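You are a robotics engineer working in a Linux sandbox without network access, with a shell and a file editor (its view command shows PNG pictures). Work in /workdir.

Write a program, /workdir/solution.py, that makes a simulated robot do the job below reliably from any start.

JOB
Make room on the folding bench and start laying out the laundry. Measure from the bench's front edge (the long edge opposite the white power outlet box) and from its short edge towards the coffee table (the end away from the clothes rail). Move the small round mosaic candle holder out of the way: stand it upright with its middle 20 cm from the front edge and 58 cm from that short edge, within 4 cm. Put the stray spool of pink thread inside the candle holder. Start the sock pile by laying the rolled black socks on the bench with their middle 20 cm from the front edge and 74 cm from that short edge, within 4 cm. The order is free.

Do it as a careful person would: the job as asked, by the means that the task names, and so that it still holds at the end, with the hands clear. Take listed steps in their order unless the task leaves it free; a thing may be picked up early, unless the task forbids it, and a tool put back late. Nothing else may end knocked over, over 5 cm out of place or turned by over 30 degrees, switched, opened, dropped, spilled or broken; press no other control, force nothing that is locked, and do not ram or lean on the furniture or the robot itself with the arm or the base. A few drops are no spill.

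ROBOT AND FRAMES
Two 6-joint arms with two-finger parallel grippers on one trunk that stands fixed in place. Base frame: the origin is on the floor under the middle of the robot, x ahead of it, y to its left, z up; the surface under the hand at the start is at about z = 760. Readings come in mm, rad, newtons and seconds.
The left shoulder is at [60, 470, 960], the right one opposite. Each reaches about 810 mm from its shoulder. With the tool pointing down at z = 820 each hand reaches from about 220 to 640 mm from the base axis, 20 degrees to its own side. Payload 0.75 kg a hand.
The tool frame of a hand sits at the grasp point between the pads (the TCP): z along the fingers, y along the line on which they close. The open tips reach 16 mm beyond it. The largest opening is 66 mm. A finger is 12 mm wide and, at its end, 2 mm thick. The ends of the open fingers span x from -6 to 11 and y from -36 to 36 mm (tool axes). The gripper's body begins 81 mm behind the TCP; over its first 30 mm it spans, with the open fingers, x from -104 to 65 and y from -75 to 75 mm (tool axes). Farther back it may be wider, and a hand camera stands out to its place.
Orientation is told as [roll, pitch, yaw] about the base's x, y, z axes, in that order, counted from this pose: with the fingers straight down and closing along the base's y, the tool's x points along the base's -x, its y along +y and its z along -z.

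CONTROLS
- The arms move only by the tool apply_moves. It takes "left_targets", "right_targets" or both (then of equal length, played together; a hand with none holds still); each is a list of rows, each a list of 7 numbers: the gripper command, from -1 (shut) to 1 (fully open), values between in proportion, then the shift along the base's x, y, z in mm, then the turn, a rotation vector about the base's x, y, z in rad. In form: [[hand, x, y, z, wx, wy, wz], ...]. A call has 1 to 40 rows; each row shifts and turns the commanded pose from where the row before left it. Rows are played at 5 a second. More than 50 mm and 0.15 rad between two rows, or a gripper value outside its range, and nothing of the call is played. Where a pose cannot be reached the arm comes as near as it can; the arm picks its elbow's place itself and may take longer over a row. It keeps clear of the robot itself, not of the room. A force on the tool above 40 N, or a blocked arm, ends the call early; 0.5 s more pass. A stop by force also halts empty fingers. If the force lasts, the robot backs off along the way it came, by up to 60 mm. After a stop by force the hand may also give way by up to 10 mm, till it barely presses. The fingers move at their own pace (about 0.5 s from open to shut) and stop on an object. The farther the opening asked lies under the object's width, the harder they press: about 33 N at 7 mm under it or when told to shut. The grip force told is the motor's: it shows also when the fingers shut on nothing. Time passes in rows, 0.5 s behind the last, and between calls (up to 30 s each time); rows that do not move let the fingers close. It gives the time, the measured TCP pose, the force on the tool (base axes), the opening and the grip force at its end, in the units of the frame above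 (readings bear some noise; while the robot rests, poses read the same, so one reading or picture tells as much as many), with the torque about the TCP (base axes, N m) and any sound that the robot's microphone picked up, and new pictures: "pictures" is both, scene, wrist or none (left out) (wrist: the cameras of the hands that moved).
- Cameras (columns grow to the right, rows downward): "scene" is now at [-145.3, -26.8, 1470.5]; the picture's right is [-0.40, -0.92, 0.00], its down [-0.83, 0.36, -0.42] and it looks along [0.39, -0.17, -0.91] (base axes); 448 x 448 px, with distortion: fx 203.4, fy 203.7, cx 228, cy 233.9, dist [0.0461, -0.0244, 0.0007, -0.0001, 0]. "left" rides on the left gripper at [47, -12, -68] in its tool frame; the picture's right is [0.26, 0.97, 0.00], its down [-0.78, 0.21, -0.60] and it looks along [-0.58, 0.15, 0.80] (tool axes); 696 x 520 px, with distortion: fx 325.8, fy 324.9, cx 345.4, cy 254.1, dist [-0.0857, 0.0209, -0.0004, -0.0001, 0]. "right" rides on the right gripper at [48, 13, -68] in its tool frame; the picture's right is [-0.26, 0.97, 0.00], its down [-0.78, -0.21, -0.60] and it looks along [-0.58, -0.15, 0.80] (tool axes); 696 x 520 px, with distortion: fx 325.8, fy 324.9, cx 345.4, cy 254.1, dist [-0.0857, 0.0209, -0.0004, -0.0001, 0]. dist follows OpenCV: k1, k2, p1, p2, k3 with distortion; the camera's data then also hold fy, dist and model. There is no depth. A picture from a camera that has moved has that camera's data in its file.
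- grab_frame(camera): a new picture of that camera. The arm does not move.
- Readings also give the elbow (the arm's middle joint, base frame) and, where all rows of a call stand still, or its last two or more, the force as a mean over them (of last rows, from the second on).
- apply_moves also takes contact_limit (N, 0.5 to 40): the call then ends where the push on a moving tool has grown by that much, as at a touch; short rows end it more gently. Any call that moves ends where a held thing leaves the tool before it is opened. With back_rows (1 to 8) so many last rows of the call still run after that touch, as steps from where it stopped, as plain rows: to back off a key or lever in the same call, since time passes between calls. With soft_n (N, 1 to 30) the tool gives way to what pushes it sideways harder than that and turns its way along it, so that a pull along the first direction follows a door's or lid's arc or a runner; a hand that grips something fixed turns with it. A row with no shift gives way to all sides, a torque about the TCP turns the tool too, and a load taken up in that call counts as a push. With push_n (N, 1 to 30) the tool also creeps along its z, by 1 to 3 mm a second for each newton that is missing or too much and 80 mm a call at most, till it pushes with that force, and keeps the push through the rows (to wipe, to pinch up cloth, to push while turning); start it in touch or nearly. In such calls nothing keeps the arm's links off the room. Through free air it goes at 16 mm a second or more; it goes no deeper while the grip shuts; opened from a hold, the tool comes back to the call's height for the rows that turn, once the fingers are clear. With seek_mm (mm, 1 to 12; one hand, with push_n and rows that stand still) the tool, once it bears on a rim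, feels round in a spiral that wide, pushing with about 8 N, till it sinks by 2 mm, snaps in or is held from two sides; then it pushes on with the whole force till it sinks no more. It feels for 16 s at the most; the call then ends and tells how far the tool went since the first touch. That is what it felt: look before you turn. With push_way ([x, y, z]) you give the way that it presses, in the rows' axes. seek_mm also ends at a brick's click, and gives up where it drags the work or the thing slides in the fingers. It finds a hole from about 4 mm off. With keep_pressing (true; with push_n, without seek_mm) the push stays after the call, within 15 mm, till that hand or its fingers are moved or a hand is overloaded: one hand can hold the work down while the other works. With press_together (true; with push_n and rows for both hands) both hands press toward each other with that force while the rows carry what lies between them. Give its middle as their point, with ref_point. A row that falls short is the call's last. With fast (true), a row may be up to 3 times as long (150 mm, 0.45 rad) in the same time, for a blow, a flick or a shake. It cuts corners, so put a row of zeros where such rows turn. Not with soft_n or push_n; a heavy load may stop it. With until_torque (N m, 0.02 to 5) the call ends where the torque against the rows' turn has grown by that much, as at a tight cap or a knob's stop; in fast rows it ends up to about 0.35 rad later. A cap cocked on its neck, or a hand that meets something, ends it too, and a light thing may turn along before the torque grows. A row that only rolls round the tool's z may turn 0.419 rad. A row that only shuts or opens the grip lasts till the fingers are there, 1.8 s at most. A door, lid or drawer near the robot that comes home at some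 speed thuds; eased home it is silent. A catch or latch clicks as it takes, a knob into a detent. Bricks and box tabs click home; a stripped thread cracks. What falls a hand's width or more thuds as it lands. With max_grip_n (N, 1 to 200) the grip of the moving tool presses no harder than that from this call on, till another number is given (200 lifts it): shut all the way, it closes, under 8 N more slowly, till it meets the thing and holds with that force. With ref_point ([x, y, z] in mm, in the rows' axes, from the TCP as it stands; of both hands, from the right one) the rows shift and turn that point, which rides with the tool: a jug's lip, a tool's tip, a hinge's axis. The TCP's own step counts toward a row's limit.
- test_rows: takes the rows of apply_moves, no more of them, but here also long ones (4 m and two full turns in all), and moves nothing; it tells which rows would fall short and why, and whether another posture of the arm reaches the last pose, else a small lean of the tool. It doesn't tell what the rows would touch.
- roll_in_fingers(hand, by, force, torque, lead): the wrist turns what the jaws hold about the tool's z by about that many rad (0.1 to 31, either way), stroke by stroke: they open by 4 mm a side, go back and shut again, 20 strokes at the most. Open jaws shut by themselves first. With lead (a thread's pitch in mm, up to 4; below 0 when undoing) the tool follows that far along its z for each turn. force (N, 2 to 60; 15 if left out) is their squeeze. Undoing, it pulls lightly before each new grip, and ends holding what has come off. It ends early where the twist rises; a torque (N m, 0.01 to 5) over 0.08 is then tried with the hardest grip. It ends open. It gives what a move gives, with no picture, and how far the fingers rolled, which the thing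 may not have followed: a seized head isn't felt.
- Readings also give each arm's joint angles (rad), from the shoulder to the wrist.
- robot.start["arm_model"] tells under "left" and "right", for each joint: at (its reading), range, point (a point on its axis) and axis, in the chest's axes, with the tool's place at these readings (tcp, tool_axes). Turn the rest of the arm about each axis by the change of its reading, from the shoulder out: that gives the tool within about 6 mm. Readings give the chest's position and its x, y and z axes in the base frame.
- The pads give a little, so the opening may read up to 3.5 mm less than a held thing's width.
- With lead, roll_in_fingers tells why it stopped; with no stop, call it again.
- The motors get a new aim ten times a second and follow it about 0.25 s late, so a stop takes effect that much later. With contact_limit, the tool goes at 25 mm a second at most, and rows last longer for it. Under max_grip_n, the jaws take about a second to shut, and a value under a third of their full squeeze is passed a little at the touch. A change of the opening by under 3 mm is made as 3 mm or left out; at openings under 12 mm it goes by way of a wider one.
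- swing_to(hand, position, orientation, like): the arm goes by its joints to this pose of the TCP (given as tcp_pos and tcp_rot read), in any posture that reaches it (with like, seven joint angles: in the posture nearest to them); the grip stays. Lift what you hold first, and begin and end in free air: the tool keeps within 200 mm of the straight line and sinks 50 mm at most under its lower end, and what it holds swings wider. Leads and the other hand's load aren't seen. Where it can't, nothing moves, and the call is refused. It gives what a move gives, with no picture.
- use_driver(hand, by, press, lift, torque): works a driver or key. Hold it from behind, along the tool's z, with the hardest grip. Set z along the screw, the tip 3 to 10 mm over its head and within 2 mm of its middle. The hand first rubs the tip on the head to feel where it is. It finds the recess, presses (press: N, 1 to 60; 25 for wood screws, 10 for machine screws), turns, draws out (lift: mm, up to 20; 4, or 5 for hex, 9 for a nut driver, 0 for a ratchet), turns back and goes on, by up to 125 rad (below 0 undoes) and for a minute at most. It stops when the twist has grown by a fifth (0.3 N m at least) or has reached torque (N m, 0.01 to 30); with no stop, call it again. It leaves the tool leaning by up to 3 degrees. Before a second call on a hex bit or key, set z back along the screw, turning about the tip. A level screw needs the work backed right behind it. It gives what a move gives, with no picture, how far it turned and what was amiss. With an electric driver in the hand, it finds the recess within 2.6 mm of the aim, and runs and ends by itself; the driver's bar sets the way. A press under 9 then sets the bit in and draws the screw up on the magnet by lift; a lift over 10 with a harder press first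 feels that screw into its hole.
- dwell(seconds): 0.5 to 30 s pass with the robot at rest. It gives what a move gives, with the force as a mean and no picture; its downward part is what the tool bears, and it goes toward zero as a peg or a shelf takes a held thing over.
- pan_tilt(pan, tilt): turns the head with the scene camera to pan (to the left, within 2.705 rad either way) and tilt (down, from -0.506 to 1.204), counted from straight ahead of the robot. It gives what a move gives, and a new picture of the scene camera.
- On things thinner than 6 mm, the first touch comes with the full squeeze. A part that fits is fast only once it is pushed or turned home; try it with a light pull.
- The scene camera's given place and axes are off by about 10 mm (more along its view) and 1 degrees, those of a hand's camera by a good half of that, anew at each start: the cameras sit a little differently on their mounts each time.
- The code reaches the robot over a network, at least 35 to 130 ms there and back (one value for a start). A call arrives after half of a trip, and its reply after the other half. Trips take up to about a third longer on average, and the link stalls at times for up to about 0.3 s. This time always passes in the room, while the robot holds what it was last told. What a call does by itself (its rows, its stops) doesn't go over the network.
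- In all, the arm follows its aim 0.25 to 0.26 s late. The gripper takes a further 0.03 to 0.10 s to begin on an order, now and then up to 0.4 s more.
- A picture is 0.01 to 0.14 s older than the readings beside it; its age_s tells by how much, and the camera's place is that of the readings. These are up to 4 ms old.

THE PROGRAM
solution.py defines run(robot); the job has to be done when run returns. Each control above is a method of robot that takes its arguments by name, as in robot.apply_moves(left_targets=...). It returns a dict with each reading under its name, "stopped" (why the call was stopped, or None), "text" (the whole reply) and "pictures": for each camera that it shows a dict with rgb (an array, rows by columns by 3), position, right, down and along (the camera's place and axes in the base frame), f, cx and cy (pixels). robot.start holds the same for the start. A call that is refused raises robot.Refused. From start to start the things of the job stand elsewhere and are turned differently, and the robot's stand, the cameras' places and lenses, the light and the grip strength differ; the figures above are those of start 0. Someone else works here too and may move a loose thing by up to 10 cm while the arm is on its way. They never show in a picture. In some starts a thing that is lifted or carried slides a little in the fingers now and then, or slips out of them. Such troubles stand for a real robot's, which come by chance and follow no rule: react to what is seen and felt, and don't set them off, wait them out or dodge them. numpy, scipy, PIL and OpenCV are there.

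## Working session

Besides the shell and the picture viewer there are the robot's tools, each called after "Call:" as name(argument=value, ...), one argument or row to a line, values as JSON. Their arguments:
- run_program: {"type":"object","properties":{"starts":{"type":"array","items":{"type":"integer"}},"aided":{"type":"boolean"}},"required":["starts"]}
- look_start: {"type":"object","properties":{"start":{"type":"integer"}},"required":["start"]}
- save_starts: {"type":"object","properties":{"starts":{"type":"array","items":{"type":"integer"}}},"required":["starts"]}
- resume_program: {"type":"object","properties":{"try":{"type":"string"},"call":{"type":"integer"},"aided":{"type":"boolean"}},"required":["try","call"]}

Start 0 reads:
t: 0.0
left_tcp_pos: [385.0, 634.7, 1057.9]
left_tcp_rot: [-0.016, 0.031, 0.002]
left_wrist_force: [-0.2, 0.3, -0.1]
left_ft_torque: [0.01, -0.02, 0.02]
left_width: 66.1
left_grasp_force: 0.1
left_joint angles: [-0.468, 0.04, 0.0, 1.531, 0.0, 1.607, -0.468]
left_elbow: [124.1, 502.0, 1257.2]
right_tcp_pos: [320.7, -268.3, 1133.0]
right_tcp_rot: [-0.005, 0.009, 0.002]
right_wrist_force: [-0.2, 0.7, 0.2]
right_ft_torque: [0.01, 0.03, 0.03]
right_width: 66.1
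right_grasp_force: 0.0
right_joint angles: [0.658, -0.066, 0.0, 1.403, 0.002, 1.815, 0.654]
right_elbow: [92.0, -446.2, 1263.1]
chest position: [0.1, -0.0, 960.0]
chest axes: [[1.0, 0.0002, 0.0], [-0.0002, 1.0, 0.0], [0.0, 0.0, 1.0]]
head pan, tilt: [-0.408, 1.133]
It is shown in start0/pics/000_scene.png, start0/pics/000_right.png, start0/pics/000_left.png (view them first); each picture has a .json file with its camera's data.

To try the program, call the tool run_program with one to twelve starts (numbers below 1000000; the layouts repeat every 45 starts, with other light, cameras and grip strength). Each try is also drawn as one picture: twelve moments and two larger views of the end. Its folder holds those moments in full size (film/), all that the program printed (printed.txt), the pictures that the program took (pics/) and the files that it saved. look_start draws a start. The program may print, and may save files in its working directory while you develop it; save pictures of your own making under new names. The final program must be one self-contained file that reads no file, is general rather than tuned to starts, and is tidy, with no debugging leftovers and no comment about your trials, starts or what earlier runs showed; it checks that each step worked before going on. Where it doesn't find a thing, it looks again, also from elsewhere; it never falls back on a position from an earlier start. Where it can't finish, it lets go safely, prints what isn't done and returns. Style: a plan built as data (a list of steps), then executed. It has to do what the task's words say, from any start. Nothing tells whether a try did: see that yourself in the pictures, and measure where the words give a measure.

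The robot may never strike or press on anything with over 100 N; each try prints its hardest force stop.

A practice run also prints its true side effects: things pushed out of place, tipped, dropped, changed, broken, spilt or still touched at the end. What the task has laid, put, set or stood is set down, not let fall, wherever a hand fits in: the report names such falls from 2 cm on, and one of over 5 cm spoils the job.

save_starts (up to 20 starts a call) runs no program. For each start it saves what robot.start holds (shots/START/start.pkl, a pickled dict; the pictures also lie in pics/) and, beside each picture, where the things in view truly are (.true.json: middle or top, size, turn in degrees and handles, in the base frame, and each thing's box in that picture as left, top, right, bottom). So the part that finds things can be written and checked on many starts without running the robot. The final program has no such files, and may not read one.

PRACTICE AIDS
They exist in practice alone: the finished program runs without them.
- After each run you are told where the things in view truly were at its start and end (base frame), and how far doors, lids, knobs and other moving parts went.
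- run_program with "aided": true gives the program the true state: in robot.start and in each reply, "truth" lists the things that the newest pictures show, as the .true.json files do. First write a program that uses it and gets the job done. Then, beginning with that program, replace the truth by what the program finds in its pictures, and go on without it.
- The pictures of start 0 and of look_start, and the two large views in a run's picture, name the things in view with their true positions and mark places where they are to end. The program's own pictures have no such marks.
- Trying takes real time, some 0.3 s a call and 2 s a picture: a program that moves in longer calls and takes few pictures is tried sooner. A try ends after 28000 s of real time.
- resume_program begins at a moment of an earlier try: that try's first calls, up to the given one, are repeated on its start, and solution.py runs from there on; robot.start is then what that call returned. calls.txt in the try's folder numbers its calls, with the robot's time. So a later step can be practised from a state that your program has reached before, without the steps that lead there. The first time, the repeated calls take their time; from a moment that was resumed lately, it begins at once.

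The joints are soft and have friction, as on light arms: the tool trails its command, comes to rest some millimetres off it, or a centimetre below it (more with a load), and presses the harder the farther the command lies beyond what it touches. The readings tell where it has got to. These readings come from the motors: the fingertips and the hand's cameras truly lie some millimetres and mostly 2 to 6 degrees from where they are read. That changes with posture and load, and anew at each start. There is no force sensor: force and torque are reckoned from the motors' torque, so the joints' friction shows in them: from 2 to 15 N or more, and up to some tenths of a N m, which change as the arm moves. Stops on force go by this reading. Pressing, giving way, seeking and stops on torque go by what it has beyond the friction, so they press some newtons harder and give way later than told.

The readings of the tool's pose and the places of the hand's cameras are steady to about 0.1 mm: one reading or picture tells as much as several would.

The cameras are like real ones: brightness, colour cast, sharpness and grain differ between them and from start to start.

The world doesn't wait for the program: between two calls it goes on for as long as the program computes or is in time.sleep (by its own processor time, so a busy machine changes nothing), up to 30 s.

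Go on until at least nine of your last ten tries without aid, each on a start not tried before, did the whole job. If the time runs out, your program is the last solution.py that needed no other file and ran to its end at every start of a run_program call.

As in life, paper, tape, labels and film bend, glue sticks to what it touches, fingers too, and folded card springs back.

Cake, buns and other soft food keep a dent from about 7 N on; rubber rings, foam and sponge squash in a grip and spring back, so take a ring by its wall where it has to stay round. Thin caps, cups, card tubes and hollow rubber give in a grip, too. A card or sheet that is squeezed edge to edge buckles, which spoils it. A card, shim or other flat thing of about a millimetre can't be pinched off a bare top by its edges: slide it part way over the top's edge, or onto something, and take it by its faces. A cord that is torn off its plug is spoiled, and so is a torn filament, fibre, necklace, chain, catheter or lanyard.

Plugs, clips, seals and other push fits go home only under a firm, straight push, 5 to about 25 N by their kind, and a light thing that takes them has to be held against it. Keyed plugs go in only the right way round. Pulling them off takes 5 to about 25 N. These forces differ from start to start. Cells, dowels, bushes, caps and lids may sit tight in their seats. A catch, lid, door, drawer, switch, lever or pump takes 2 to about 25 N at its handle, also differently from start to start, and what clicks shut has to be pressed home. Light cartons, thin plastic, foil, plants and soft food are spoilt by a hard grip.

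```bash
cd /workdir && ls -laR . | head -50 && cat start0/pics/*.json && nproc && python3 -V && python3 -c "import cv2, scipy, numpy; print(cv2.__version__, scipy.__version__, numpy.__version__)"; pip list 2>/dev/null | head -50
```

```text
.:
total 16
drwxr-xr-x  4 agent agent 4096 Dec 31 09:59 .
drwxr-xr-x 22 root  root  4096 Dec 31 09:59 ..
drwxr-xr-x  2 agent agent 4096 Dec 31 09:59 pics
drwxr-xr-x  3 agent agent 4096 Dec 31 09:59 start0

./pics:
total 8
drwxr-xr-x 2 agent agent 4096 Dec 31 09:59 .
drwxr-xr-x 4 agent agent 4096 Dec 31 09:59 ..

./start0:
total 12
drwxr-xr-x 3 agent agent 4096 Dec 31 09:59 .
drwxr-xr-x 4 agent agent 4096 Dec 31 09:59 ..
drwxr-xr-x 2 agent agent 4096 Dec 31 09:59 pics

./start0/pics:
total 1140
drwxr-xr-x 2 agent agent   4096 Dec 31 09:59 .
drwxr-xr-x 3 agent agent   4096 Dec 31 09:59 ..
-rw-r--r-- 1 agent agent    277 Jan  1  1970 000_left.json
-rw-r--r-- 1 agent agent 408473 Jan  1  1970 000_left.png
-rw-r--r-- 1 agent agent    278 Jan  1  1970 000_right.json
-rw-r--r-- 1 agent agent 481557 Jan  1  1970 000_right.png
-rw-r--r-- 1 agent agent    276 Jan  1  1970 000_scene.json
-rw-r--r-- 1 agent agent 253911 Jan  1  1970 000_scene.png
{"position": [339.4, 623.5, 1128.1], "right": [-0.2565, 0.9665, -0.0075], "down": [0.7939, 0.2152, 0.5686], "along": [0.5512, 0.1399, -0.8225], "f": 325.8, "cx": 345.4, "cy": 254.1, "fy": 324.9, "dist": [-0.0857, 0.0209, -0.0004, -0.0001, 0], "model": "radial", "age_s": 0.097}{"position": [273.0, -256.3, 1200.8], "right": [0.2549, 0.9669, -0.0068], "down": [0.7806, -0.2017, 0.5916], "along": [0.5707, -0.156, -0.8061], "f": 325.8, "cx": 345.4, "cy": 254.1, "fy": 324.9, "dist": [-0.0857, 0.0209, -0.0004, -0.0001, 0], "model": "radial", "age_s": 0.095}{"position": [-145.3, -26.8, 1470.5], "right": [-0.3972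, -0.9177, 0.0], "down": [-0.8308, 0.3595, -0.4249], "along": [0.3899, -0.1688, -0.9052], "f": 203.4, "cx": 228.0, "cy": 233.9, "fy": 203.7, "dist": [0.0461, -0.0244, 0.0007, -0.0001, 0], "model": "radial", "age_s": 0.07}2
Python 3.13.15
4.12.0 1.16.1 2.3.5
```

View /workdir/start0/pics/000_scene.png

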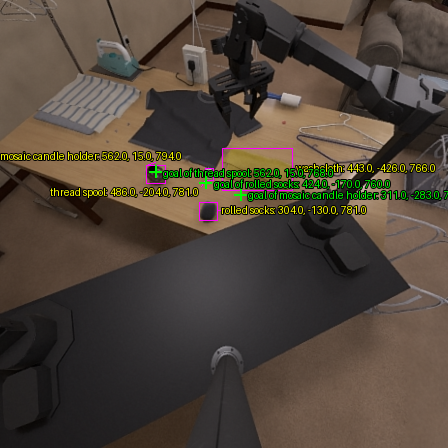

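View /workdir/start0/pics/000_right.png

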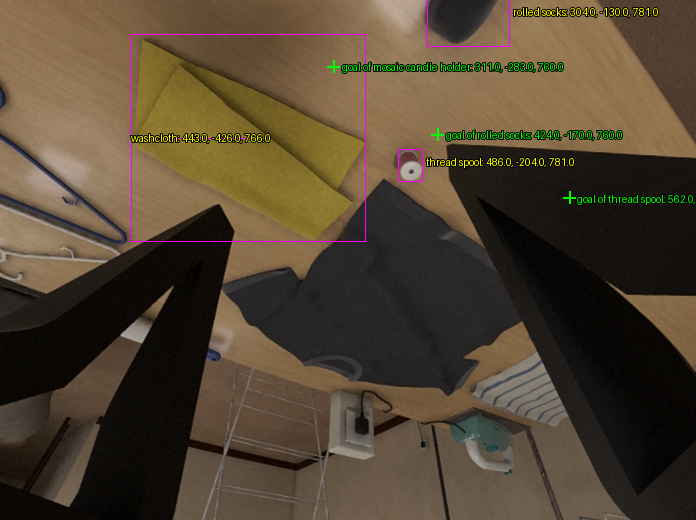

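View /workdir/start0/pics/000_left.png

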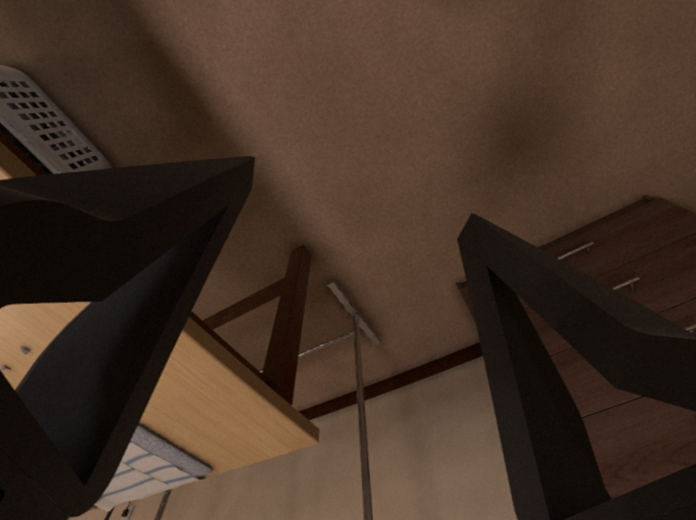

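Call:
save_starts(
  starts=[0,1,2,3,4,5,6,7,8,9,10,11,12,13,14,15,16,17,18,19],
)

```text
shots/0: start.pkl, pics/000_scene.true.json, pics/000_right.true.json, pics/000_left.true.json
shots/1: start.pkl, pics/000_scene.true.json, pics/000_right.true.json, pics/000_left.true.json
shots/2: start.pkl, pics/000_scene.true.json, pics/000_right.true.json, pics/000_left.true.json
shots/3: start.pkl, pics/000_scene.true.json, pics/000_right.true.json, pics/000_left.true.json
shots/4: start.pkl, pics/000_scene.true.json, pics/000_right.true.json, pics/000_left.true.json
shots/5: start.pkl, pics/000_scene.true.json, pics/000_right.true.json, pics/000_left.true.json
shots/6: start.pkl, pics/000_scene.true.json, pics/000_right.true.json, pics/000_left.true.json
shots/7: start.pkl, pics/000_scene.true.json, pics/000_right.true.json, pics/000_left.true.json
shots/8: start.pkl, pics/000_scene.true.json, pics/000_right.true.json, pics/000_left.true.json
shots/9: start.pkl, pics/000_scene.true.json, pics/000_right.true.json, pics/000_left.true.json
shots/10: start.pkl, pics/000_scene.true.json, pics/000_right.true.json, pics/000_left.true.json
shots/11: start.pkl, pics/000_scene.true.json, pics/000_right.true.json, pics/000_left.true.json
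shots/12: start.pkl, pics/000_scene.true.json, pics/000_right.true.json, pics/000_left.true.json
shots/13: start.pkl, pics/000_scene.true.json, pics/000_right.true.json, pics/000_left.true.json
shots/14: start.pkl, pics/000_scene.true.json, pics/000_right.true.json, pics/000_left.true.json
shots/15: start.pkl, pics/000_scene.true.json, pics/000_right.true.json, pics/000_left.true.json
shots/16: start.pkl, pics/000_scene.true.json, pics/000_right.true.json, pics/000_left.true.json
shots/17: start.pkl, pics/000_scene.true.json, pics/000_right.true.json, pics/000_left.true.json
shots/18: start.pkl, pics/000_scene.true.json, pics/000_right.true.json, pics/000_left.true.json
shots/19: start.pkl, pics/000_scene.true.json, pics/000_right.true.json, pics/000_left.true.json
```

```bash
cd /workdir && ls . shots shots/0 pics | head -80
```

```text
.:
pics
shots
start0

pics:

shots:
0
1
10
11
12
13
14
15
16
17
18
19
2
3
4
5
6
7
8
9

shots/0:
pics
start.pkl
```

```bash
cd /workdir && ls shots/0/pics && cat shots/0/pics/*.true.json && python3 -c "
import pickle
d=pickle.load(open('shots/0/start.pkl','rb'))
for k,v in d.items():
    if k=='pictures':
        for c,p in v.items(): print(c,{kk:(vv if kk!='rgb' else vv.shape) for kk,vv in p.items()})
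    else: print(k,repr(v))
"
```

```text
000_left.json
000_left.png
000_left.true.json
000_right.json
000_right.png
000_right.true.json
000_scene.json
000_scene.png
000_scene.true.json
{"time_s": 0.0, "things": [{"name": "mosaic candle holder", "centre": [562.0, 15.0, 794.0], "size": [78.0, 76.0, 68.0], "yaw": -37.0, "tilt": 0, "foot_top_z": [760.0, 828.0]}, {"name": "front of the bench", "top": [318.0, -177.0, 760.0], "size": [200.0, 200.0], "yaw": -135.0}, {"name": "thread spool", "centre": [486.0, -204.0, 781.0], "size": [28.0, 28.0, 43.0], "yaw": -32.0, "tilt": 0, "foot_top_z": [760.0, 803.0]}, {"name": "rolled socks", "centre": [304.0, -130.0, 781.0], "corners": [[320.0, -172.0, 774.0], [347.0, -139.0, 782.0], [295.0, -92.0, 773.0], [264.0, -128.0, 788.0]], "top_z": 806.0}, {"name": "washcloth", "centre": [443.0, -426.0, 766.0], "corners": [[395.0, -583.0, 767.0], [599.0, -372.0, 768.0], [452.0, -259.0, 763.0], [277.0, -497.0, 763.0]], "top_z": 779.0, "own_corners": [[452.0, -259.0, 763.0], [277.0, -497.0, 763.0], [311.0, -464.0, 769.0], [544.0, -292.0, 763.0]], "lies_open": 0.59}]}{"time_s": 0.0, "things": [{"name": "mosaic candle holder", "centre": [562.0, 15.0, 794.0], "size": [78.0, 76.0, 68.0], "yaw": -37.0, "tilt": 0, "foot_top_z": [760.0, 828.0]}, {"name": "front of the bench", "top": [318.0, -177.0, 760.0], "size": [200.0, 200.0], "yaw": -135.0}, {"name": "thread spool", "centre": [486.0, -204.0, 781.0], "size": [28.0, 28.0, 43.0], "yaw": -32.0, "tilt": 0, "foot_top_z": [760.0, 803.0], "box": [398, 149, 422, 181]}, {"name": "rolled socks", "centre": [304.0, -130.0, 781.0], "corners": [[320.0, -172.0, 774.0], [347.0, -139.0, 782.0], [295.0, -92.0, 773.0], [264.0, -128.0, 788.0]], "top_z": 806.0, "box": [427, -23, 509, 46]}, {"name": "washcloth", "centre": [443.0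, -426.0, 766.0], "corners": [[395.0, -583.0, 767.0], [599.0, -372.0, 768.0], [452.0, -259.0, 763.0], [277.0, -497.0, 763.0]], "top_z": 779.0, "own_corners": [[452.0, -259.0, 763.0], [277.0, -497.0, 763.0], [311.0, -464.0, 769.0], [544.0, -292.0, 763.0]], "lies_open": 0.59, "box": [131, 34, 365, 241]}]}{"time_s": 0.0, "things": [{"name": "mosaic candle holder", "centre": [562.0, 15.0, 794.0], "size": [78.0, 76.0, 68.0], "yaw": -37.0, "tilt": 0, "foot_top_z": [760.0, 828.0], "box": [146, 165, 165, 183]}, {"name": "front of the bench", "top": [318.0, -177.0, 760.0], "size": [200.0, 200.0], "yaw": -135.0}, {"name": "thread spool", "centre": [486.0, -204.0, 781.0], "size": [28.0, 28.0, 43.0], "yaw": -32.0, "tilt": 0, "foot_top_z": [760.0, 803.0], "box": [205, 168, 213, 180]}, {"name": "rolled socks", "centre": [304.0, -130.0, 781.0], "corners": [[320.0, -172.0, 774.0], [347.0, -139.0, 782.0], [295.0, -92.0, 773.0], [264.0, -128.0, 788.0]], "top_z": 806.0, "box": [199, 202, 217, 220]}, {"name": "washcloth", "centre": [443.0, -426.0, 766.0], "corners": [[395.0, -583.0, 767.0], [599.0, -372.0, 768.0], [452.0, -259.0, 763.0], [277.0, -497.0, 763.0]], "top_z": 779.0, "own_corners": [[452.0, -259.0, 763.0], [277.0, -497.0, 763.0], [311.0, -464.0, 769.0], [544.0, -292.0, 763.0]], "lies_open": 0.59, "box": [222, 148, 292, 190]}]}stopped None
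text 't: 0.0\nleft_tcp_pos: [385.0, 634.7, 1057.9]\nleft_tcp_rot: [-0.016, 0.031, 0.002]\nleft_wrist_force: [-0.2, 0.3, -0.1]\nleft_ft_torque: [0.01, -0.02, 0.02]\nleft_width: 66.1\nleft_grasp_force: 0.1\nleft_joint angles: [-0.468, 0.04, 0.0, 1.531, 0.0, 1.607, -0.468]\nleft_elbow: [124.1, 502.0, 1257.2]\nright_tcp_pos: [320.7, -268.3, 1133.0]\nright_tcp_rot: [-0.005, 0.009, 0.002]\nright_wrist_force: [-0.2, 0.7, 0.2]\nright_ft_torque: [0.01, 0.03, 0.03]\nright_width: 66.1\nright_grasp_force: 0.0\nright_joint angles: [0.658, -0.066, 0.0, 1.403, 0.002, 1.815, 0.654]\nright_elbow: [92.0, -446.2, 1263.1]\nchest position: [0.1, -0.0, 960.0]\nchest axes: [[1.0, 0.0002, 0.0], [-0.0002, 1.0, 0.0], [0.0, 0.0, 1.0]]\nhead pan, tilt: [-0.408, 1.133]'
t 0.0
left_tcp_pos [385.0, 634.7, 1057.9]
left_tcp_rot [-0.016, 0.031, 0.002]
left_wrist_force [-0.2, 0.3, -0.1]
left_ft_torque [0.01, -0.02, 0.02]
left_width 66.1
left_grasp_force 0.1
left_joint angles [-0.468, 0.04, 0.0, 1.531, 0.0, 1.607, -0.468]
left_elbow [124.1, 502.0, 1257.2]
right_tcp_pos [320.7, -268.3, 1133.0]
right_tcp_rot [-0.005, 0.009, 0.002]
right_wrist_force [-0.2, 0.7, 0.2]
right_ft_torque [0.01, 0.03, 0.03]
right_width 66.1
right_grasp_force 0.0
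right_joint angles [0.658, -0.066, 0.0, 1.403, 0.002, 1.815, 0.654]
right_elbow [92.0, -446.2, 1263.1]
chest position [0.1, -0.0, 960.0]
chest axes [[1.0, 0.0002, 0.0], [-0.0002, 1.0, 0.0], [0.0, 0.0, 1.0]]
head pan, tilt [-0.408, 1.133]
scene {'position': array([-145.3,  -26.8, 1470.5]), 'right': array([-0.3972, -0.9177,  0.    ]), 'down': array([-0.8308,  0.3595, -0.4249]), 'along': array([ 0.3899, -0.1688, -0.9052]), 'f': 203.4, 'cx': 228.0, 'cy': 233.9, 'fy': 203.7, 'dist': array([ 0.0461, -0.0244,  0.0007, -0.0001,  0.    ]), 'model': 'radial', 'age_s': 0.07, 'rgb': (448, 448, 3)}
right {'position': array([ 273. , -256.3, 1200.8]), 'right': array([ 0.2549,  0.9669, -0.0068]), 'down': array([ 0.7806, -0.2017,  0.5916]), 'along': array([ 0.5707, -0.156 , -0.8061]), 'f': 325.8, 'cx': 345.4, 'cy': 254.1, 'fy': 324.9, 'dist': array([-0.0857,  0.0209, -0.0004, -0.0001,  0.    ]), 'model': 'radial', 'age_s': 0.095, 'rgb': (520, 696, 3)}
left {'position': array([ 339.4,  623.5, 1128.1]), 'right': array([-0.2565,  0.9665, -0.0075]), 'down': array([0.7939, 0.2152, 0.5686]), 'along': array([ 0.5512,  0.1399, -0.8225]), 'f': 325.8, 'cx': 345.4, 'cy': 254.1, 'fy': 324.9, 'dist': array([-0.0857,  0.0209, -0.0004, -0.0001,  0.    ]), 'model': 'radial', 'age_s': 0.097, 'rgb': (520, 696, 3)}
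arm_model {'left': {'at': [-0.46845, 0.04014, 0.0, 1.53013, -0.00017, 1.60727, -0.46775], 'range': [[-3.05433, 3.05433], [-1.81514, 1.22173], [0.0, 0.0], [0.03491, 3.10669], [-3.05433, 3.05433], [-1.8326, 2.19911], [-3.05433, 3.05433]], 'point': [[60.0, 470.0, -48.1], [60.0, 470.0, 0.0], [60.0, 470.0, 0.0], [123.8, 502.3, 297.4], [302.3, 592.6, 297.5], [391.5, 637.8, 297.5], [388.1, 636.1, 192.8]], 'axis': [[0.0, 0.0, -1.0], [-0.4516, 0.8922, 0.0], [0.0, 0.0, 0.0], [-0.4516, 0.8922, 0.0], [-0.8922, -0.4516, -0.0005], [-0.4516, 0.8922, 0.0001], [0.0322, 0.0161, 0.9994]], 'slides': [False, False, False, False, False, False, False], 'tcp': [385.1, 634.6, 97.9], 'tool_axes': [[-0.9995, -0.0013, 0.0314], [-0.0019, 0.9999, -0.0161], [-0.0314, -0.0161, -0.9994]]}, 'right': {'at': [0.65764, -0.06545, 0.0, 1.40237, 0.0014, 1.81479, 0.6552], 'range': [[-3.05433, 3.05433], [-1.81514, 1.22173], [0.0, 0.0], [0.03491, 3.10669], [-3.05433, 3.05433], [-1.8326, 2.19911], [-3.05433, 3.05433]], 'point': [[60.0, -470.0, -48.0], [60.0, -470.0, 0.0], [60.0, -470.0, 0.0], [91.5, -445.7, 303.3], [245.5, -326.8, 349.6], [322.5, -267.3, 372.8], [321.5, -267.9, 268.0]], 'axis': [[0.0, 0.0, 1.0], [-0.6112, 0.7915, 0.0], [0.0, 0.0, 0.0], [-0.6112, 0.7915, 0.0], [0.7699, 0.5946, 0.2317], [-0.6115, 0.7913, 0.0014], [-0.0089, -0.0051, -0.9999]], 'slides': [False, False, False, False, False, False, False], 'tcp': [320.8, -268.3, 173.0], 'tool_axes': [[-1.0, -0.0019, 0.0081], [-0.0019, 1.0, -0.005], [-0.0081, -0.0051, -1.0]]}}
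```

Call:
save_starts(
  starts=[20,21,22,23,24,25,26,27,28,29,30,31,32,33,34],
)

```text
shots/20: start.pkl, pics/000_scene.true.json, pics/000_right.true.json, pics/000_left.true.json
shots/21: start.pkl, pics/000_scene.true.json, pics/000_right.true.json, pics/000_left.true.json
shots/22: start.pkl, pics/000_scene.true.json, pics/000_right.true.json, pics/000_left.true.json
shots/23: start.pkl, pics/000_scene.true.json, pics/000_right.true.json, pics/000_left.true.json
shots/24: start.pkl, pics/000_scene.true.json, pics/000_right.true.json, pics/000_left.true.json
shots/25: start.pkl, pics/000_scene.true.json, pics/000_right.true.json, pics/000_left.true.json
shots/26: start.pkl, pics/000_scene.true.json, pics/000_right.true.json, pics/000_left.true.json
shots/27: start.pkl, pics/000_scene.true.json, pics/000_right.true.json, pics/000_left.true.json
shots/28: start.pkl, pics/000_scene.true.json, pics/000_right.true.json, pics/000_left.true.json
shots/29: start.pkl, pics/000_scene.true.json, pics/000_right.true.json, pics/000_left.true.json
shots/30: start.pkl, pics/000_scene.true.json, pics/000_right.true.json, pics/000_left.true.json
shots/31: start.pkl, pics/000_scene.true.json, pics/000_right.true.json, pics/000_left.true.json
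shots/32: start.pkl, pics/000_scene.true.json, pics/000_right.true.json, pics/000_left.true.json
shots/33: start.pkl, pics/000_scene.true.json, pics/000_right.true.json, pics/000_left.true.json
shots/34: start.pkl, pics/000_scene.true.json, pics/000_right.true.json, pics/000_left.true.json
```

```bash
cd /workdir && mkdir -p dev view && cat > dev/summ.py <<'E'
import pickle,json,glob,numpy as np,cv2,os
ims=[]
for s in sorted(int(x) for x in os.listdir('shots')):
    d=pickle.load(open(f'shots/{s}/start.pkl','rb'))
    T={t['name']:t for t in json.load(open(f'shots/{s}/pics/000_scene.true.json'))['things']}
    print(s,[k for k in T if k not in('mosaic candle holder','front of the bench','thread spool','rolled socks','washcloth')],end=' ')
    b=T.get('front of the bench');h=T.get('mosaic candle holder');p=T.get('thread spool');k=T.get('rolled socks')
    print('B',b and (b['top'],b['yaw']),'H',h and (h['centre'][:2],h['size']),'P',p and (p['centre'],p['size'],p['tilt']),'S',k and (k['centre'],k['top_z']),'head',d['head pan, tilt'])
    ims.append(d['pictures']['scene']['rgb'])
for j in range(0,len(ims),12):
    g=ims[j:j+12]
    while len(g)<12:g.append(g[0]*0)
    cv2.imwrite(f'view/scenes{j//12}.png',np.vstack([np.hstack(g[i*4:i*4+4]) for i in range(3)])[...,::-1])
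E
python3 dev/summ.py
```

```text
0 [] B ([318.0, -177.0, 760.0], -135.0) H ([562.0, 15.0], [78.0, 76.0, 68.0]) P ([486.0, -204.0, 781.0], [28.0, 28.0, 43.0], 0) S ([304.0, -130.0, 781.0], 806.0) head [-0.408, 1.133]
1 [] B ([354.0, -141.0, 760.0], -135.0) H ([426.0, 16.0], [78.0, 76.0, 68.0]) P ([524.0, -146.0, 781.0], [28.0, 28.0, 43.0], 0) S ([340.0, -95.0, 781.0], 806.0) head [-0.36, 0.895]
2 [] B ([283.0, -212.0, 760.0], -135.0) H ([295.0, -71.0], [78.0, 76.0, 68.0]) P ([460.0, -236.0, 781.0], [28.0, 28.0, 43.0], 0) S ([269.0, -166.0, 781.0], 806.0) head [-0.358, 0.976]
3 [] B ([247.0, -247.0, 760.0], -135.0) H ([418.0, -168.0], [78.0, 76.0, 68.0]) P ([517.0, -152.0, 781.0], [28.0, 28.0, 43.0], 0) S ([234.0, -201.0, 781.0], 806.0) head [-0.576, 1.059]
4 [] B ([247.0, -247.0, 760.0], -135.0) H ([436.0, 2.0], [78.0, 76.0, 68.0]) P ([536.0, -158.0, 781.0], [28.0, 28.0, 43.0], 0) S ([234.0, -201.0, 781.0], 806.0) head [-0.215, 1.07]
5 [] B ([318.0, -177.0, 760.0], -135.0) H ([419.0, -172.0], [78.0, 76.0, 68.0]) P ([522.0, -205.0, 781.0], [28.0, 28.0, 43.0], 0) S ([304.0, -130.0, 781.0], 806.0) head [-0.342, 0.969]
6 [] B ([318.0, -177.0, 760.0], -135.0) H ([433.0, -123.0], [78.0, 76.0, 68.0]) P ([552.0, -165.0, 781.0], [28.0, 28.0, 43.0], 0) S ([304.0, -130.0, 781.0], 806.0) head [-0.035, 0.862]
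7 [] B ([389.0, -177.0, 760.0], -135.0) H ([515.0, -86.0], [78.0, 76.0, 68.0]) P ([636.0, -149.0, 781.0], [28.0, 28.0, 43.0], 0) S ([375.0, -130.0, 781.0], 806.0) head [-0.229, 1.072]
8 [] B ([318.0, -177.0, 760.0], -135.0) H ([542.0, -11.0], [78.0, 76.0, 68.0]) P ([508.0, -192.0, 781.0], [28.0, 28.0, 43.0], 0) S ([304.0, -130.0, 781.0], 806.0) head [-0.187, 0.784]
9 [] B ([283.0, -212.0, 760.0], -135.0) H ([366.0, -117.0], [78.0, 76.0, 68.0]) P ([611.0, -99.0, 781.0], [28.0, 28.0, 43.0], 0) S ([269.0, -166.0, 781.0], 806.0) head [-0.257, 1.026]
10 [] B ([283.0, -212.0, 760.0], -135.0) H ([426.0, -2.0], [78.0, 76.0, 68.0]) P ([547.0, -150.0, 781.0], [28.0, 28.0, 43.0], 0) S ([269.0, -166.0, 781.0], 806.0) head [-0.274, 0.899]
11 [] B ([283.0, -212.0, 760.0], -135.0) H ([449.0, 26.0], [78.0, 76.0, 68.0]) P ([470.0, -221.0, 781.0], [28.0, 28.0, 43.0], 0) S ([269.0, -166.0, 781.0], 806.0) head [-0.054, 1.134]
12 [] B ([318.0, -177.0, 760.0], -135.0) H ([383.0, -103.0], [78.0, 76.0, 68.0]) P ([548.0, -180.0, 781.0], [28.0, 28.0, 43.0], 0) S ([304.0, -130.0, 781.0], 806.0) head [-0.412, 0.791]
13 [] B ([354.0, -212.0, 760.0], -135.0) H ([409.0, -127.0], [78.0, 76.0, 68.0]) P ([589.0, -176.0, 781.0], [28.0, 28.0, 43.0], 0) S ([340.0, -166.0, 781.0], 806.0) head [-0.157, 0.86]
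14 [] B ([318.0, -177.0, 760.0], -135.0) H ([566.0, -1.0], [78.0, 76.0, 68.0]) P ([453.0, -221.0, 781.0], [28.0, 28.0, 43.0], 0) S ([304.0, -130.0, 781.0], 806.0) head [-0.023, 0.824]
15 [] B ([318.0, -177.0, 760.0], -135.0) H ([422.0, -131.0], [78.0, 76.0, 68.0]) P ([539.0, -157.0, 781.0], [28.0, 28.0, 43.0], 0) S ([304.0, -130.0, 781.0], 806.0) head [-0.211, 1.059]
16 [] B ([318.0, -177.0, 760.0], -135.0) H ([392.0, -36.0], [78.0, 76.0, 68.0]) P ([494.0, -182.0, 781.0], [28.0, 28.0, 43.0], 0) S ([304.0, -130.0, 781.0], 806.0) head [-0.361, 1.098]
17 [] B ([248.0, -247.0, 760.0], -135.0) H ([491.0, -56.0], [78.0, 76.0, 68.0]) P ([561.0, -114.0, 781.0], [28.0, 28.0, 43.0], 0) S ([234.0, -201.0, 781.0], 806.0) head [-0.52, 1.023]
18 [] B ([318.0, -177.0, 760.0], -135.0) H ([556.0, 18.0], [78.0, 76.0, 68.0]) P ([564.0, -122.0, 781.0], [28.0, 28.0, 43.0], 0) S ([304.0, -130.0, 781.0], 806.0) head [-0.099, 1.025]
19 [] B ([318.0, -177.0, 760.0], -135.0) H ([453.0, -71.0], [78.0, 76.0, 68.0]) P ([553.0, -163.0, 781.0], [28.0, 28.0, 43.0], 0) S ([304.0, -130.0, 781.0], 806.0) head [-0.305, 1.061]
20 [] B ([318.0, -177.0, 760.0], -135.0) H ([391.0, -1.0], [78.0, 76.0, 68.0]) P ([553.0, -168.0, 781.0], [28.0, 28.0, 43.0], 0) S ([304.0, -130.0, 781.0], 806.0) head [-0.009, 1.059]
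21 [] B ([318.0, -177.0, 760.0], -135.0) H ([491.0, 28.0], [78.0, 76.0, 68.0]) P ([464.0, -204.0, 781.0], [28.0, 28.0, 43.0], 0) S ([304.0, -130.0, 781.0], 806.0) head [-0.148, 0.986]
22 [] B ([247.0, -247.0, 760.0], -135.0) H ([320.0, -83.0], [78.0, 76.0, 68.0]) P ([523.0, -144.0, 781.0], [28.0, 28.0, 43.0], 0) S ([234.0, -201.0, 781.0], 806.0) head [-0.187, 0.878]
23 [] B ([318.0, -247.0, 760.0], -135.0) H ([384.0, -138.0], [78.0, 76.0, 68.0]) P ([571.0, -188.0, 781.0], [28.0, 28.0, 43.0], 0) S ([304.0, -201.0, 781.0], 806.0) head [-0.218, 0.995]
24 [] B ([318.0, -177.0, 760.0], -135.0) H ([445.0, 76.0], [78.0, 76.0, 68.0]) P ([523.0, -165.0, 781.0], [28.0, 28.0, 43.0], 0) S ([304.0, -130.0, 781.0], 806.0) head [-0.316, 0.904]
25 [] B ([354.0, -141.0, 760.0], -135.0) H ([489.0, 81.0], [78.0, 76.0, 68.0]) P ([560.0, -127.0, 781.0], [28.0, 28.0, 43.0], 0) S ([340.0, -95.0, 781.0], 806.0) head [0.03, 1.056]
26 [] B ([247.0, -247.0, 760.0], -135.0) H ([498.0, -102.0], [78.0, 76.0, 68.0]) P ([414.0, -254.0, 781.0], [28.0, 28.0, 43.0], 0) S ([234.0, -201.0, 781.0], 806.0) head [-0.344, 0.838]
27 [] B ([354.0, -141.0, 760.0], -135.0) H ([495.0, 4.0], [78.0, 76.0, 68.0]) P ([526.0, -146.0, 781.0], [28.0, 28.0, 43.0], 0) S ([340.0, -95.0, 781.0], 806.0) head [-0.433, 0.857]
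28 [] B ([354.0, -212.0, 760.0], -135.0) H ([514.0, 32.0], [78.0, 76.0, 68.0]) P ([584.0, -173.0, 781.0], [28.0, 28.0, 43.0], 0) S ([340.0, -166.0, 781.0], 806.0) head [-0.15, 0.89]
29 [] B ([283.0, -212.0, 760.0], -135.0) H ([511.0, -2.0], [78.0, 76.0, 68.0]) P ([477.0, -205.0, 781.0], [28.0, 28.0, 43.0], 0) S ([269.0, -166.0, 781.0], 806.0) head [-0.304, 1.105]
30 [] B ([318.0, -177.0, 760.0], -135.0) H ([452.0, 88.0], [78.0, 76.0, 68.0]) P ([560.0, -132.0, 781.0], [28.0, 28.0, 43.0], 0) S ([304.0, -130.0, 781.0], 806.0) head [-0.182, 1.079]
31 [] B ([283.0, -212.0, 760.0], -135.0) H ([421.0, 42.0], [78.0, 76.0, 68.0]) P ([561.0, -158.0, 781.0], [28.0, 28.0, 43.0], 0) S ([269.0, -166.0, 781.0], 806.0) head [0.012, 0.932]
32 [] B ([318.0, -177.0, 760.0], -135.0) H ([458.0, -62.0], [78.0, 76.0, 68.0]) P ([503.0, -202.0, 781.0], [28.0, 28.0, 43.0], 0) S ([304.0, -130.0, 781.0], 806.0) head [-0.384, 0.805]
33 [] B ([283.0, -212.0, 760.0], -135.0) H ([496.0, 13.0], [78.0, 76.0, 68.0]) P ([581.0, -87.0, 781.0], [28.0, 28.0, 43.0], 0) S ([269.0, -166.0, 781.0], 806.0) head [-0.12, 1.068]
34 [] B ([354.0, -212.0, 760.0], -135.0) H ([551.0, 22.0], [78.0, 76.0, 68.0]) P ([588.0, -194.0, 781.0], [28.0, 28.0, 43.0], 0) S ([340.0, -166.0, 781.0], 806.0) head [-0.005, 0.855]
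```

View /workdir/view/scenes0.png

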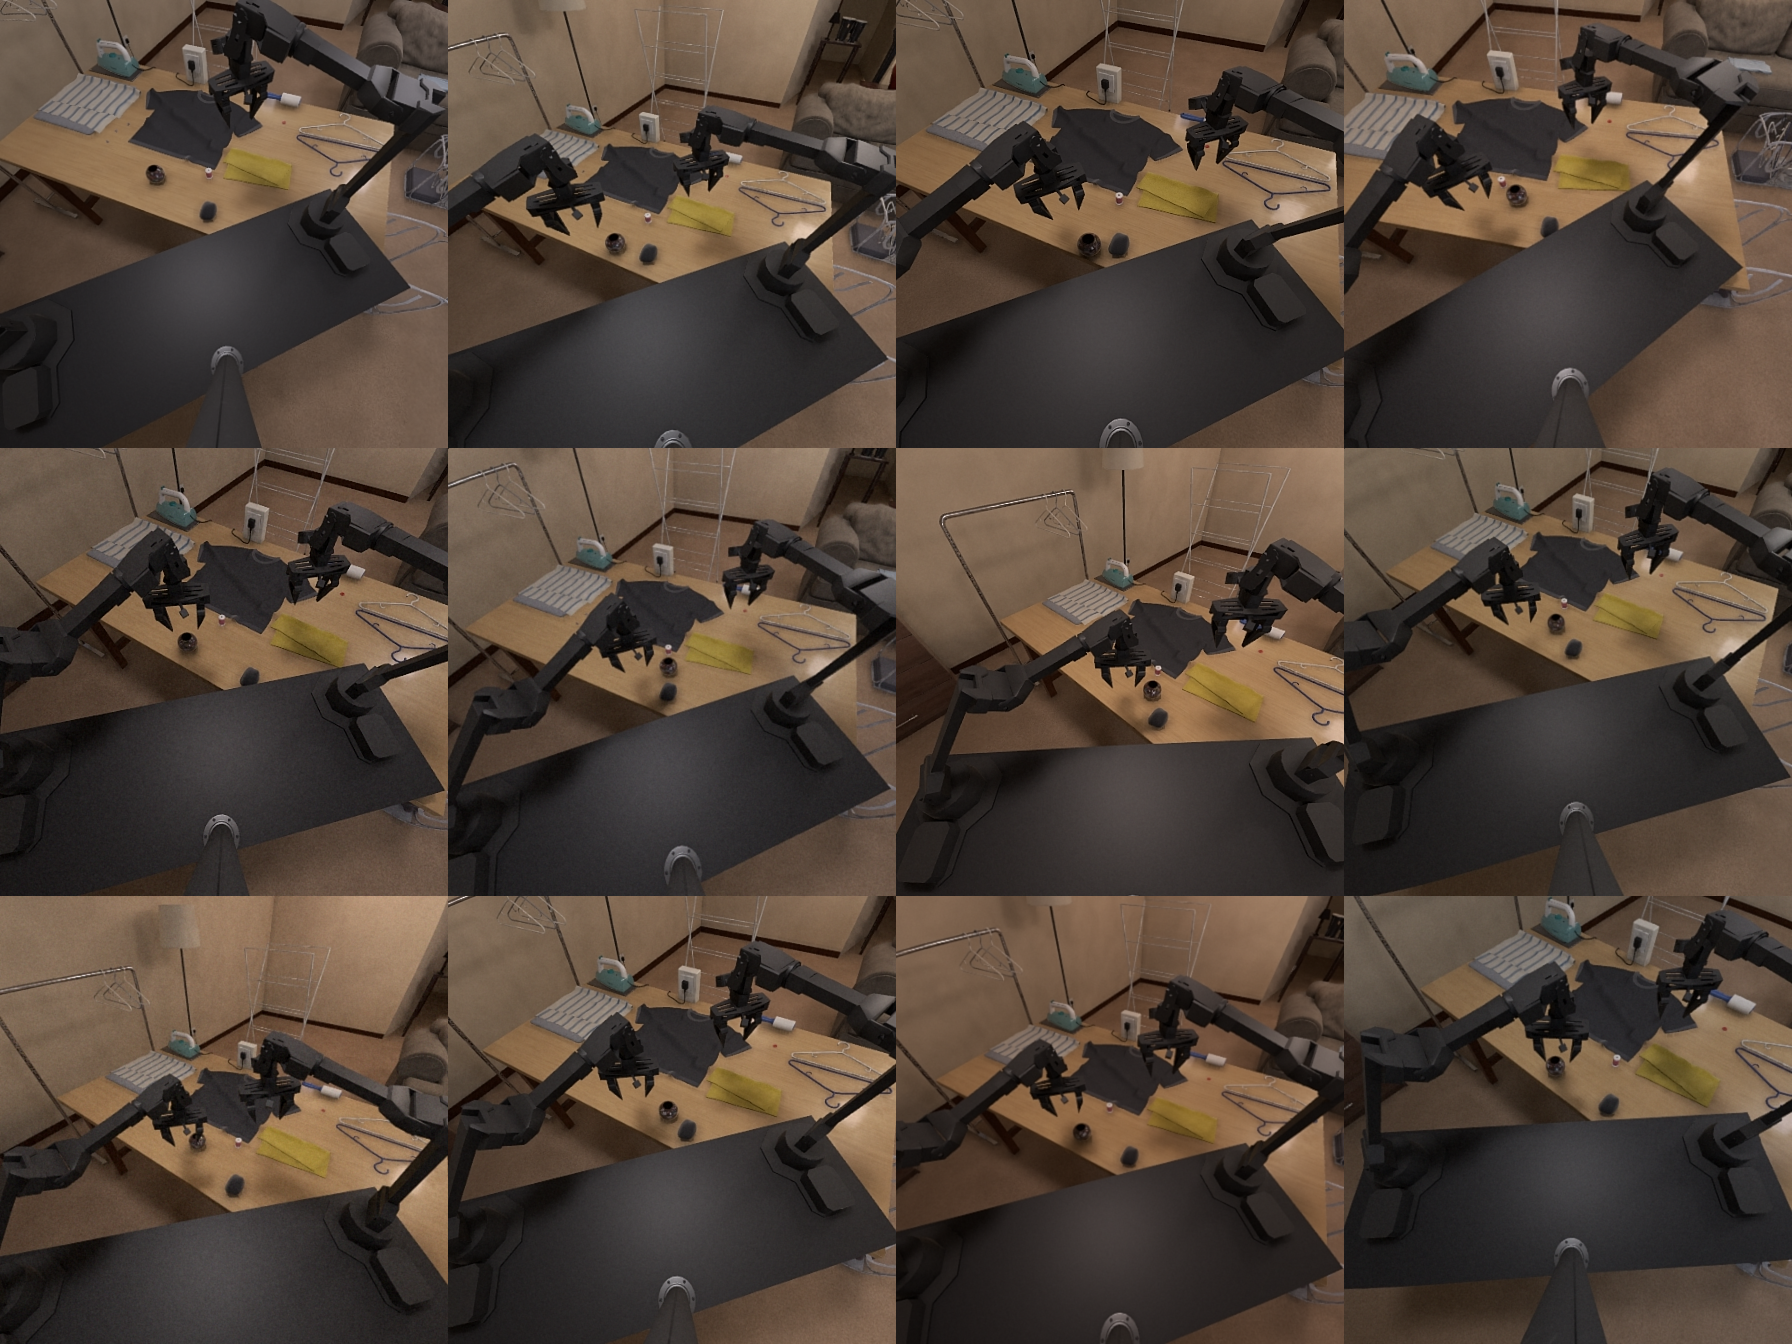

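Call:
look_start(
  start=3,
)

```text
t: 0.0
left_tcp_pos: [289.0, -23.0, 1012.0]
left_tcp_rot: [0.012, 0.007, -0.002]
left_wrist_force: [-1.0, 4.0, -1.2]
left_ft_torque: [-0.03, -0.02, 0.0]
left_width: 65.9
left_grasp_force: 0.0
left_joint angles: [1.136, 0.826, 0.0, 0.433, 0.002, 1.897, 1.133]
left_elbow: [169.9, 232.9, 1120.0]
right_tcp_pos: [352.4, -418.8, 1046.1]
right_tcp_rot: [-0.004, 0.009, 0.001]
right_wrist_force: [0.1, 0.2, 0.7]
right_ft_torque: [0.0, -0.02, 0.02]
right_width: 65.9
right_grasp_force: 0.1
right_joint angles: [0.173, -0.199, 0.0, 1.836, -0.002, 1.513, 0.171]
right_elbow: [58.9, -470.0, 1266.1]
chest position: [0.0, 0.1, 959.9]
chest axes: [[1.0, 0.0, 0.0], [0.0, 1.0, 0.0], [0.0, 0.0, 1.0]]
head pan, tilt: [-0.576, 1.059]
pictures: runs/003_start3/pics/000_scene.png, runs/003_start3/pics/000_right.png, runs/003_start3/pics/000_left.png
```

View /workdir/runs/003_start3/pics/000_scene.png

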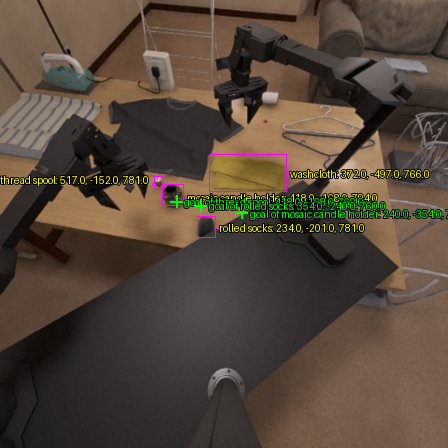

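View /workdir/runs/003_start3/pics/000_left.png

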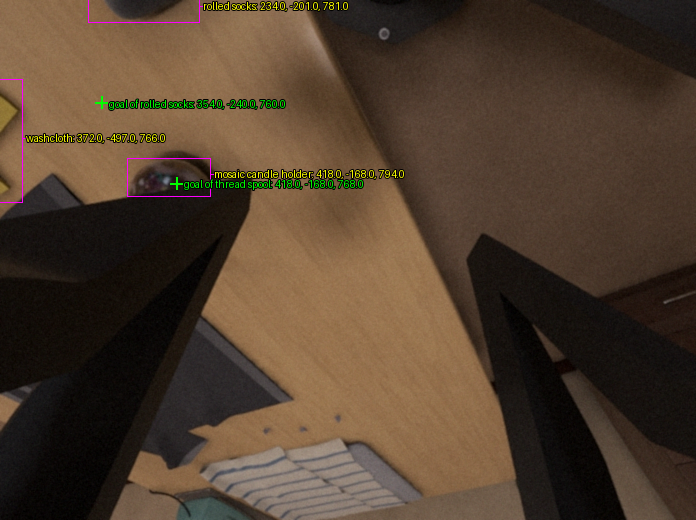

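```bash
cd /workdir && cat > dev/base.py <<'E'
import numpy as np, cv2, pickle
from scipy.spatial.transform import Rotation as Rot
R0=np.diag([-1.,1,-1])
def rot_of(rpy): return Rot.from_euler('xyz',rpy).as_matrix()@R0
def rpy_of(R): return Rot.from_matrix(R@R0).as_euler('xyz')
class Rec:
    def __init__(s,robot):
        s.r=robot; s.log=[('start',{},robot.start)]; s.start=robot.start; s.Refused=robot.Refused; s.last=robot.start
    def __getattr__(s,n):
        f=getattr(s.r,n)
        def g(**k):
            o=f(**k); s.log.append((n,k,o))
            if 'right_tcp_pos' in o: s.last=o
            return o
        return g
    def save(s): pickle.dump(s.log,open('log.pkl','wb'))
class Hand:
    def __init__(s,r,side):
        s.r=r;s.side=side;s.g=1.
        s.p=np.array(r.start[side+'_tcp_pos']);s.R=rot_of(r.start[side+'_tcp_rot'])
    def go(s,p=None,R=None,g=None,step=35,hold=1,**k):
        p=s.p if p is None else np.array(p,float);R=s.R if R is None else R
        if g is not None:s.g=g
        w=Rot.from_matrix(R@s.R.T).as_rotvec();d=p-s.p
        n=max(1,int(np.ceil(np.linalg.norm(d)/step)),int(np.ceil(np.linalg.norm(w)/0.12)))
        rows=[[s.g,*(d/n),*(w/n)]]*n+[[s.g,0,0,0,0,0,0]]*hold
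        o=s.r.apply_moves(**{s.side+'_targets':[[float(x) for x in r] for r in rows]},**k)
        s.p,s.R=p,R
        print(s.side,'cmd',p.round(1),'err',(np.array(o[s.side+'_tcp_pos'])-p).round(1),'rerr',Rot.from_matrix(rot_of(o[s.side+'_tcp_rot'])@R.T).as_rotvec().round(3),'F',o[s.side+'_wrist_force'],'w',o[s.side+'_width'],o[s.side+'_grasp_force'],'t',o['t'],o['stopped'])
        return o
def pose(yaw,tilt=0,spin=0):
    return Rot.from_euler('z',yaw).as_matrix()@Rot.from_euler('y',-tilt).as_matrix()@Rot.from_euler('z',spin).as_matrix()@R0
E
cat dev/base.py > solution.py; cat >> solution.py <<'E'
def run(robot):
    r=Rec(robot)
    try:
        T={t['name']:t for t in robot.start['truth']}
        print(T)
        L=Hand(r,'left');H=Hand(r,'right')
        L.go([330,400,1060],pose(0))
        H.go([380,-560,1100],pose(0))
        for pt in [(-0.3,0.9),(-0.8,1.0),(-1.3,1.0)]:
            o=r.pan_tilt(pan=pt[0],tilt=pt[1])
        print(o['text'])
        r.pan_tilt(pan=-0.3,tilt=0.9)
        for name,top in [('mosaic candle holder',828),('thread spool',803),('rolled socks',806)]:
            c=np.array(T[name]['centre']);yaw=np.arctan2(c[1]+470,c[0]-60)
            for h in [180,100,45]:
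                o=H.go([c[0],c[1],top+h],pose(yaw),pictures='both' if h==45 else 'wrist')
            H.go([c[0],c[1],1000])
        print(o['text'])
        c=np.array(T['mosaic candle holder']['centre']);yaw=np.arctan2(c[1]+470,c[0]-60)
        d=np.array([np.cos(yaw),np.sin(yaw),0])
        H.go(c-d*70+[0,0,170],pose(yaw,0.6),pictures='wrist')
        H.go(c-d*80+[0,0,50],pose(yaw,0.7),pictures='both')
        H.go(c-d*70+[0,0,170],pose(yaw,0.3))
        H.go(c+d*30+[0,0,100],pose(yaw,-0.3),pictures='wrist')
        H.go(c+d*30+[0,0,200],pose(yaw,0))
        print(r.test_rows(right_targets=[[1,300,300,0,0,0,0]]))
    finally: r.save()
E
```

```text
(no output)
```

Call:
run_program(
  starts=[3],
  aided=true,
)

```text
start 3: the program ran to its end; ended at 40 s after 24 calls; force stops 0; side effects: none; picture: runs/004_start3/film.png
truly, at the start (base frame, mm): mosaic candle holder middle [418.0, -168.0, 794.0], turned 132.0 degrees; front of the bench top [247.0, -247.0, 760.0], turned -135.0 degrees; thread spool middle [517.0, -152.0, 781.0], turned 20.0 degrees; rolled socks middle [234.0, -201.0, 781.0]; washcloth middle [372.0, -497.0, 766.0], its own corners [[381.0, -330.0, 763.0], [207.0, -568.0, 763.0], [240.0, -535.0, 769.0], [474.0, -363.0, 763.0]], 59% lying open
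truly, at the end (base frame, mm): mosaic candle holder middle [418.0, -168.0, 794.0], turned 132.0 degrees; front of the bench top [247.0, -247.0, 760.0], turned -135.0 degrees; thread spool middle [517.0, -152.0, 781.0], turned 20.0 degrees; rolled socks middle [234.0, -201.0, 781.0]; washcloth middle [372.0, -497.0, 766.0], its own corners [[381.0, -330.0, 763.0], [207.0, -568.0, 763.0], [240.0, -535.0, 769.0], [474.0, -363.0, 763.0]], 59% lying open; t-shirt middle [805.0, -335.0, 765.0], its own corners (two of the hem, then the upper outer ends) [[782.0, 21.0, 762.0], [441.0, -312.0, 762.0], [643.0, -656.0, 761.0], [1143.0, -186.0, 773.0]], the middle of its top edge [979.0, -501.0, 762.0], 98% lying open
s: [0.988, 0.112, 0.0, 2.173, 0.003, 0.845, -0.01]
right_elbow: [111.0, -392.9, 1251.0]
right joints allow a turn about the tool's z of: [2.967, -2.967]
chest position: [0.0, 0.1, 959.9]
chest axes: [[1.0, 0.0, 0.0], [0.0, 1.0, 0.0], [0.0, 0.0, 1.0]]
head pan, tilt: [-0.298, 0.899]
right cmd [ 364.5 -213.1  964. ] err [-0.5  1.   3. ] rerr [ 0.005 -0.006  0.006] F [0.8, 1.9, 6.8] w 65.9 0.1 t 33.2 None
right cmd [ 356.9 -219.6  844. ] err [0.1 2.3 3.9] rerr [ 0.009 -0.005  0.005] F [1.3, 3.2, 7.1] w 65.9 0.1 t 34.8 None
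right cmd [ 364.5 -213.1  964. ] err [ -3.5  -1.3 -11.4] rerr [-0.007  0.019  0.005] F [-3.0, -1.5, -7.8] w 65.9 0.2 t 36.4 None
right cmd [ 440.9 -148.7  894. ] err [-0.7 -2.5 -2. ] rerr [ 0.006  0.004 -0.003] F [-20.4, -18.4, -1.9] w 65.9 0.1 t 38.4 None
right cmd [ 440.9 -148.7  994. ] err [  1.4   0.1 -20. ] rerr [-0.022  0.03  -0.001] F [20.6, 17.4, 3.4] w 65.9 0.0 t 39.8 None
{'stopped': None, 'text': 'right hand would fall short: row 1 (row 1: the arm is stretched; short by 362.0 mm and 0.0 rad; no clear posture reaches the last pose from here)', 'right hand would fall short': 'row 1 (row 1: the arm is stretched; short by 362.0 mm and 0.0 rad; no clear posture reaches the last pose from here)', 'truth': [{'name': 'mosaic candle holder', 'centre': [418.0, -168.0, 794.0], 'size': [78.0, 76.0, 68.0], 'yaw': 132.0, 'tilt': 0, 'foot_top_z': [760.0, 828.0]}, {'name': 'front of the bench', 'top': [247.0, -247.0, 760.0], 'size': [200.0, 200.0], 'yaw': -135.0}, {'name': 'thread spool', 'centre': [517.0, -152.0, 781.0], 'size': [28.0, 28.0, 43.0], 'yaw': 20.0, 'tilt': 0, 'foot_top_z': [760.0, 803.0]}, {'name': 'rolled socks', 'centre': [234.0, -201.0, 781.0], 'corners': [[250.0, -243.0, 774.0], [276.0, -210.0, 782.0], [224.0, -163.0, 773.0], [194.0, -199.0, 788.0]], 'top_z': 806.0}, {'name': 'washcloth', 'centre': [372.0, -497.0, 766.0], 'corners': [[324.0, -654.0, 767.0], [528.0, -442.0, 768.0], [381.0, -330.0, 763.0], [207.0, -568.0, 763.0]], 'top_z': 779.0, 'own_corners': [[381.0, -330.0, 763.0], [207.0, -568.0, 763.0], [240.0, -535.0, 769.0], [474.0, -363.0, 763.0]], 'lies_open': 0.59}, {'name': 't-shirt', 'centre': [805.0, -335.0, 765.0], 'corners': [[643.0, -656.0, 761.0], [1143.0, -164.0, 762.0], [782.0, 21.0, 762.0], [441.0, -312.0, 762.0]], 'top_z': 788.0, 'own_corners':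 [[782.0, 21.0, 762.0], [441.0, -312.0, 762.0], [643.0, -656.0, 761.0], [1143.0, -186.0, 773.0]], 'lies_open': 0.98, 'neck': [979.0, -501.0, 762.0]}], 'pictures': {}}
```

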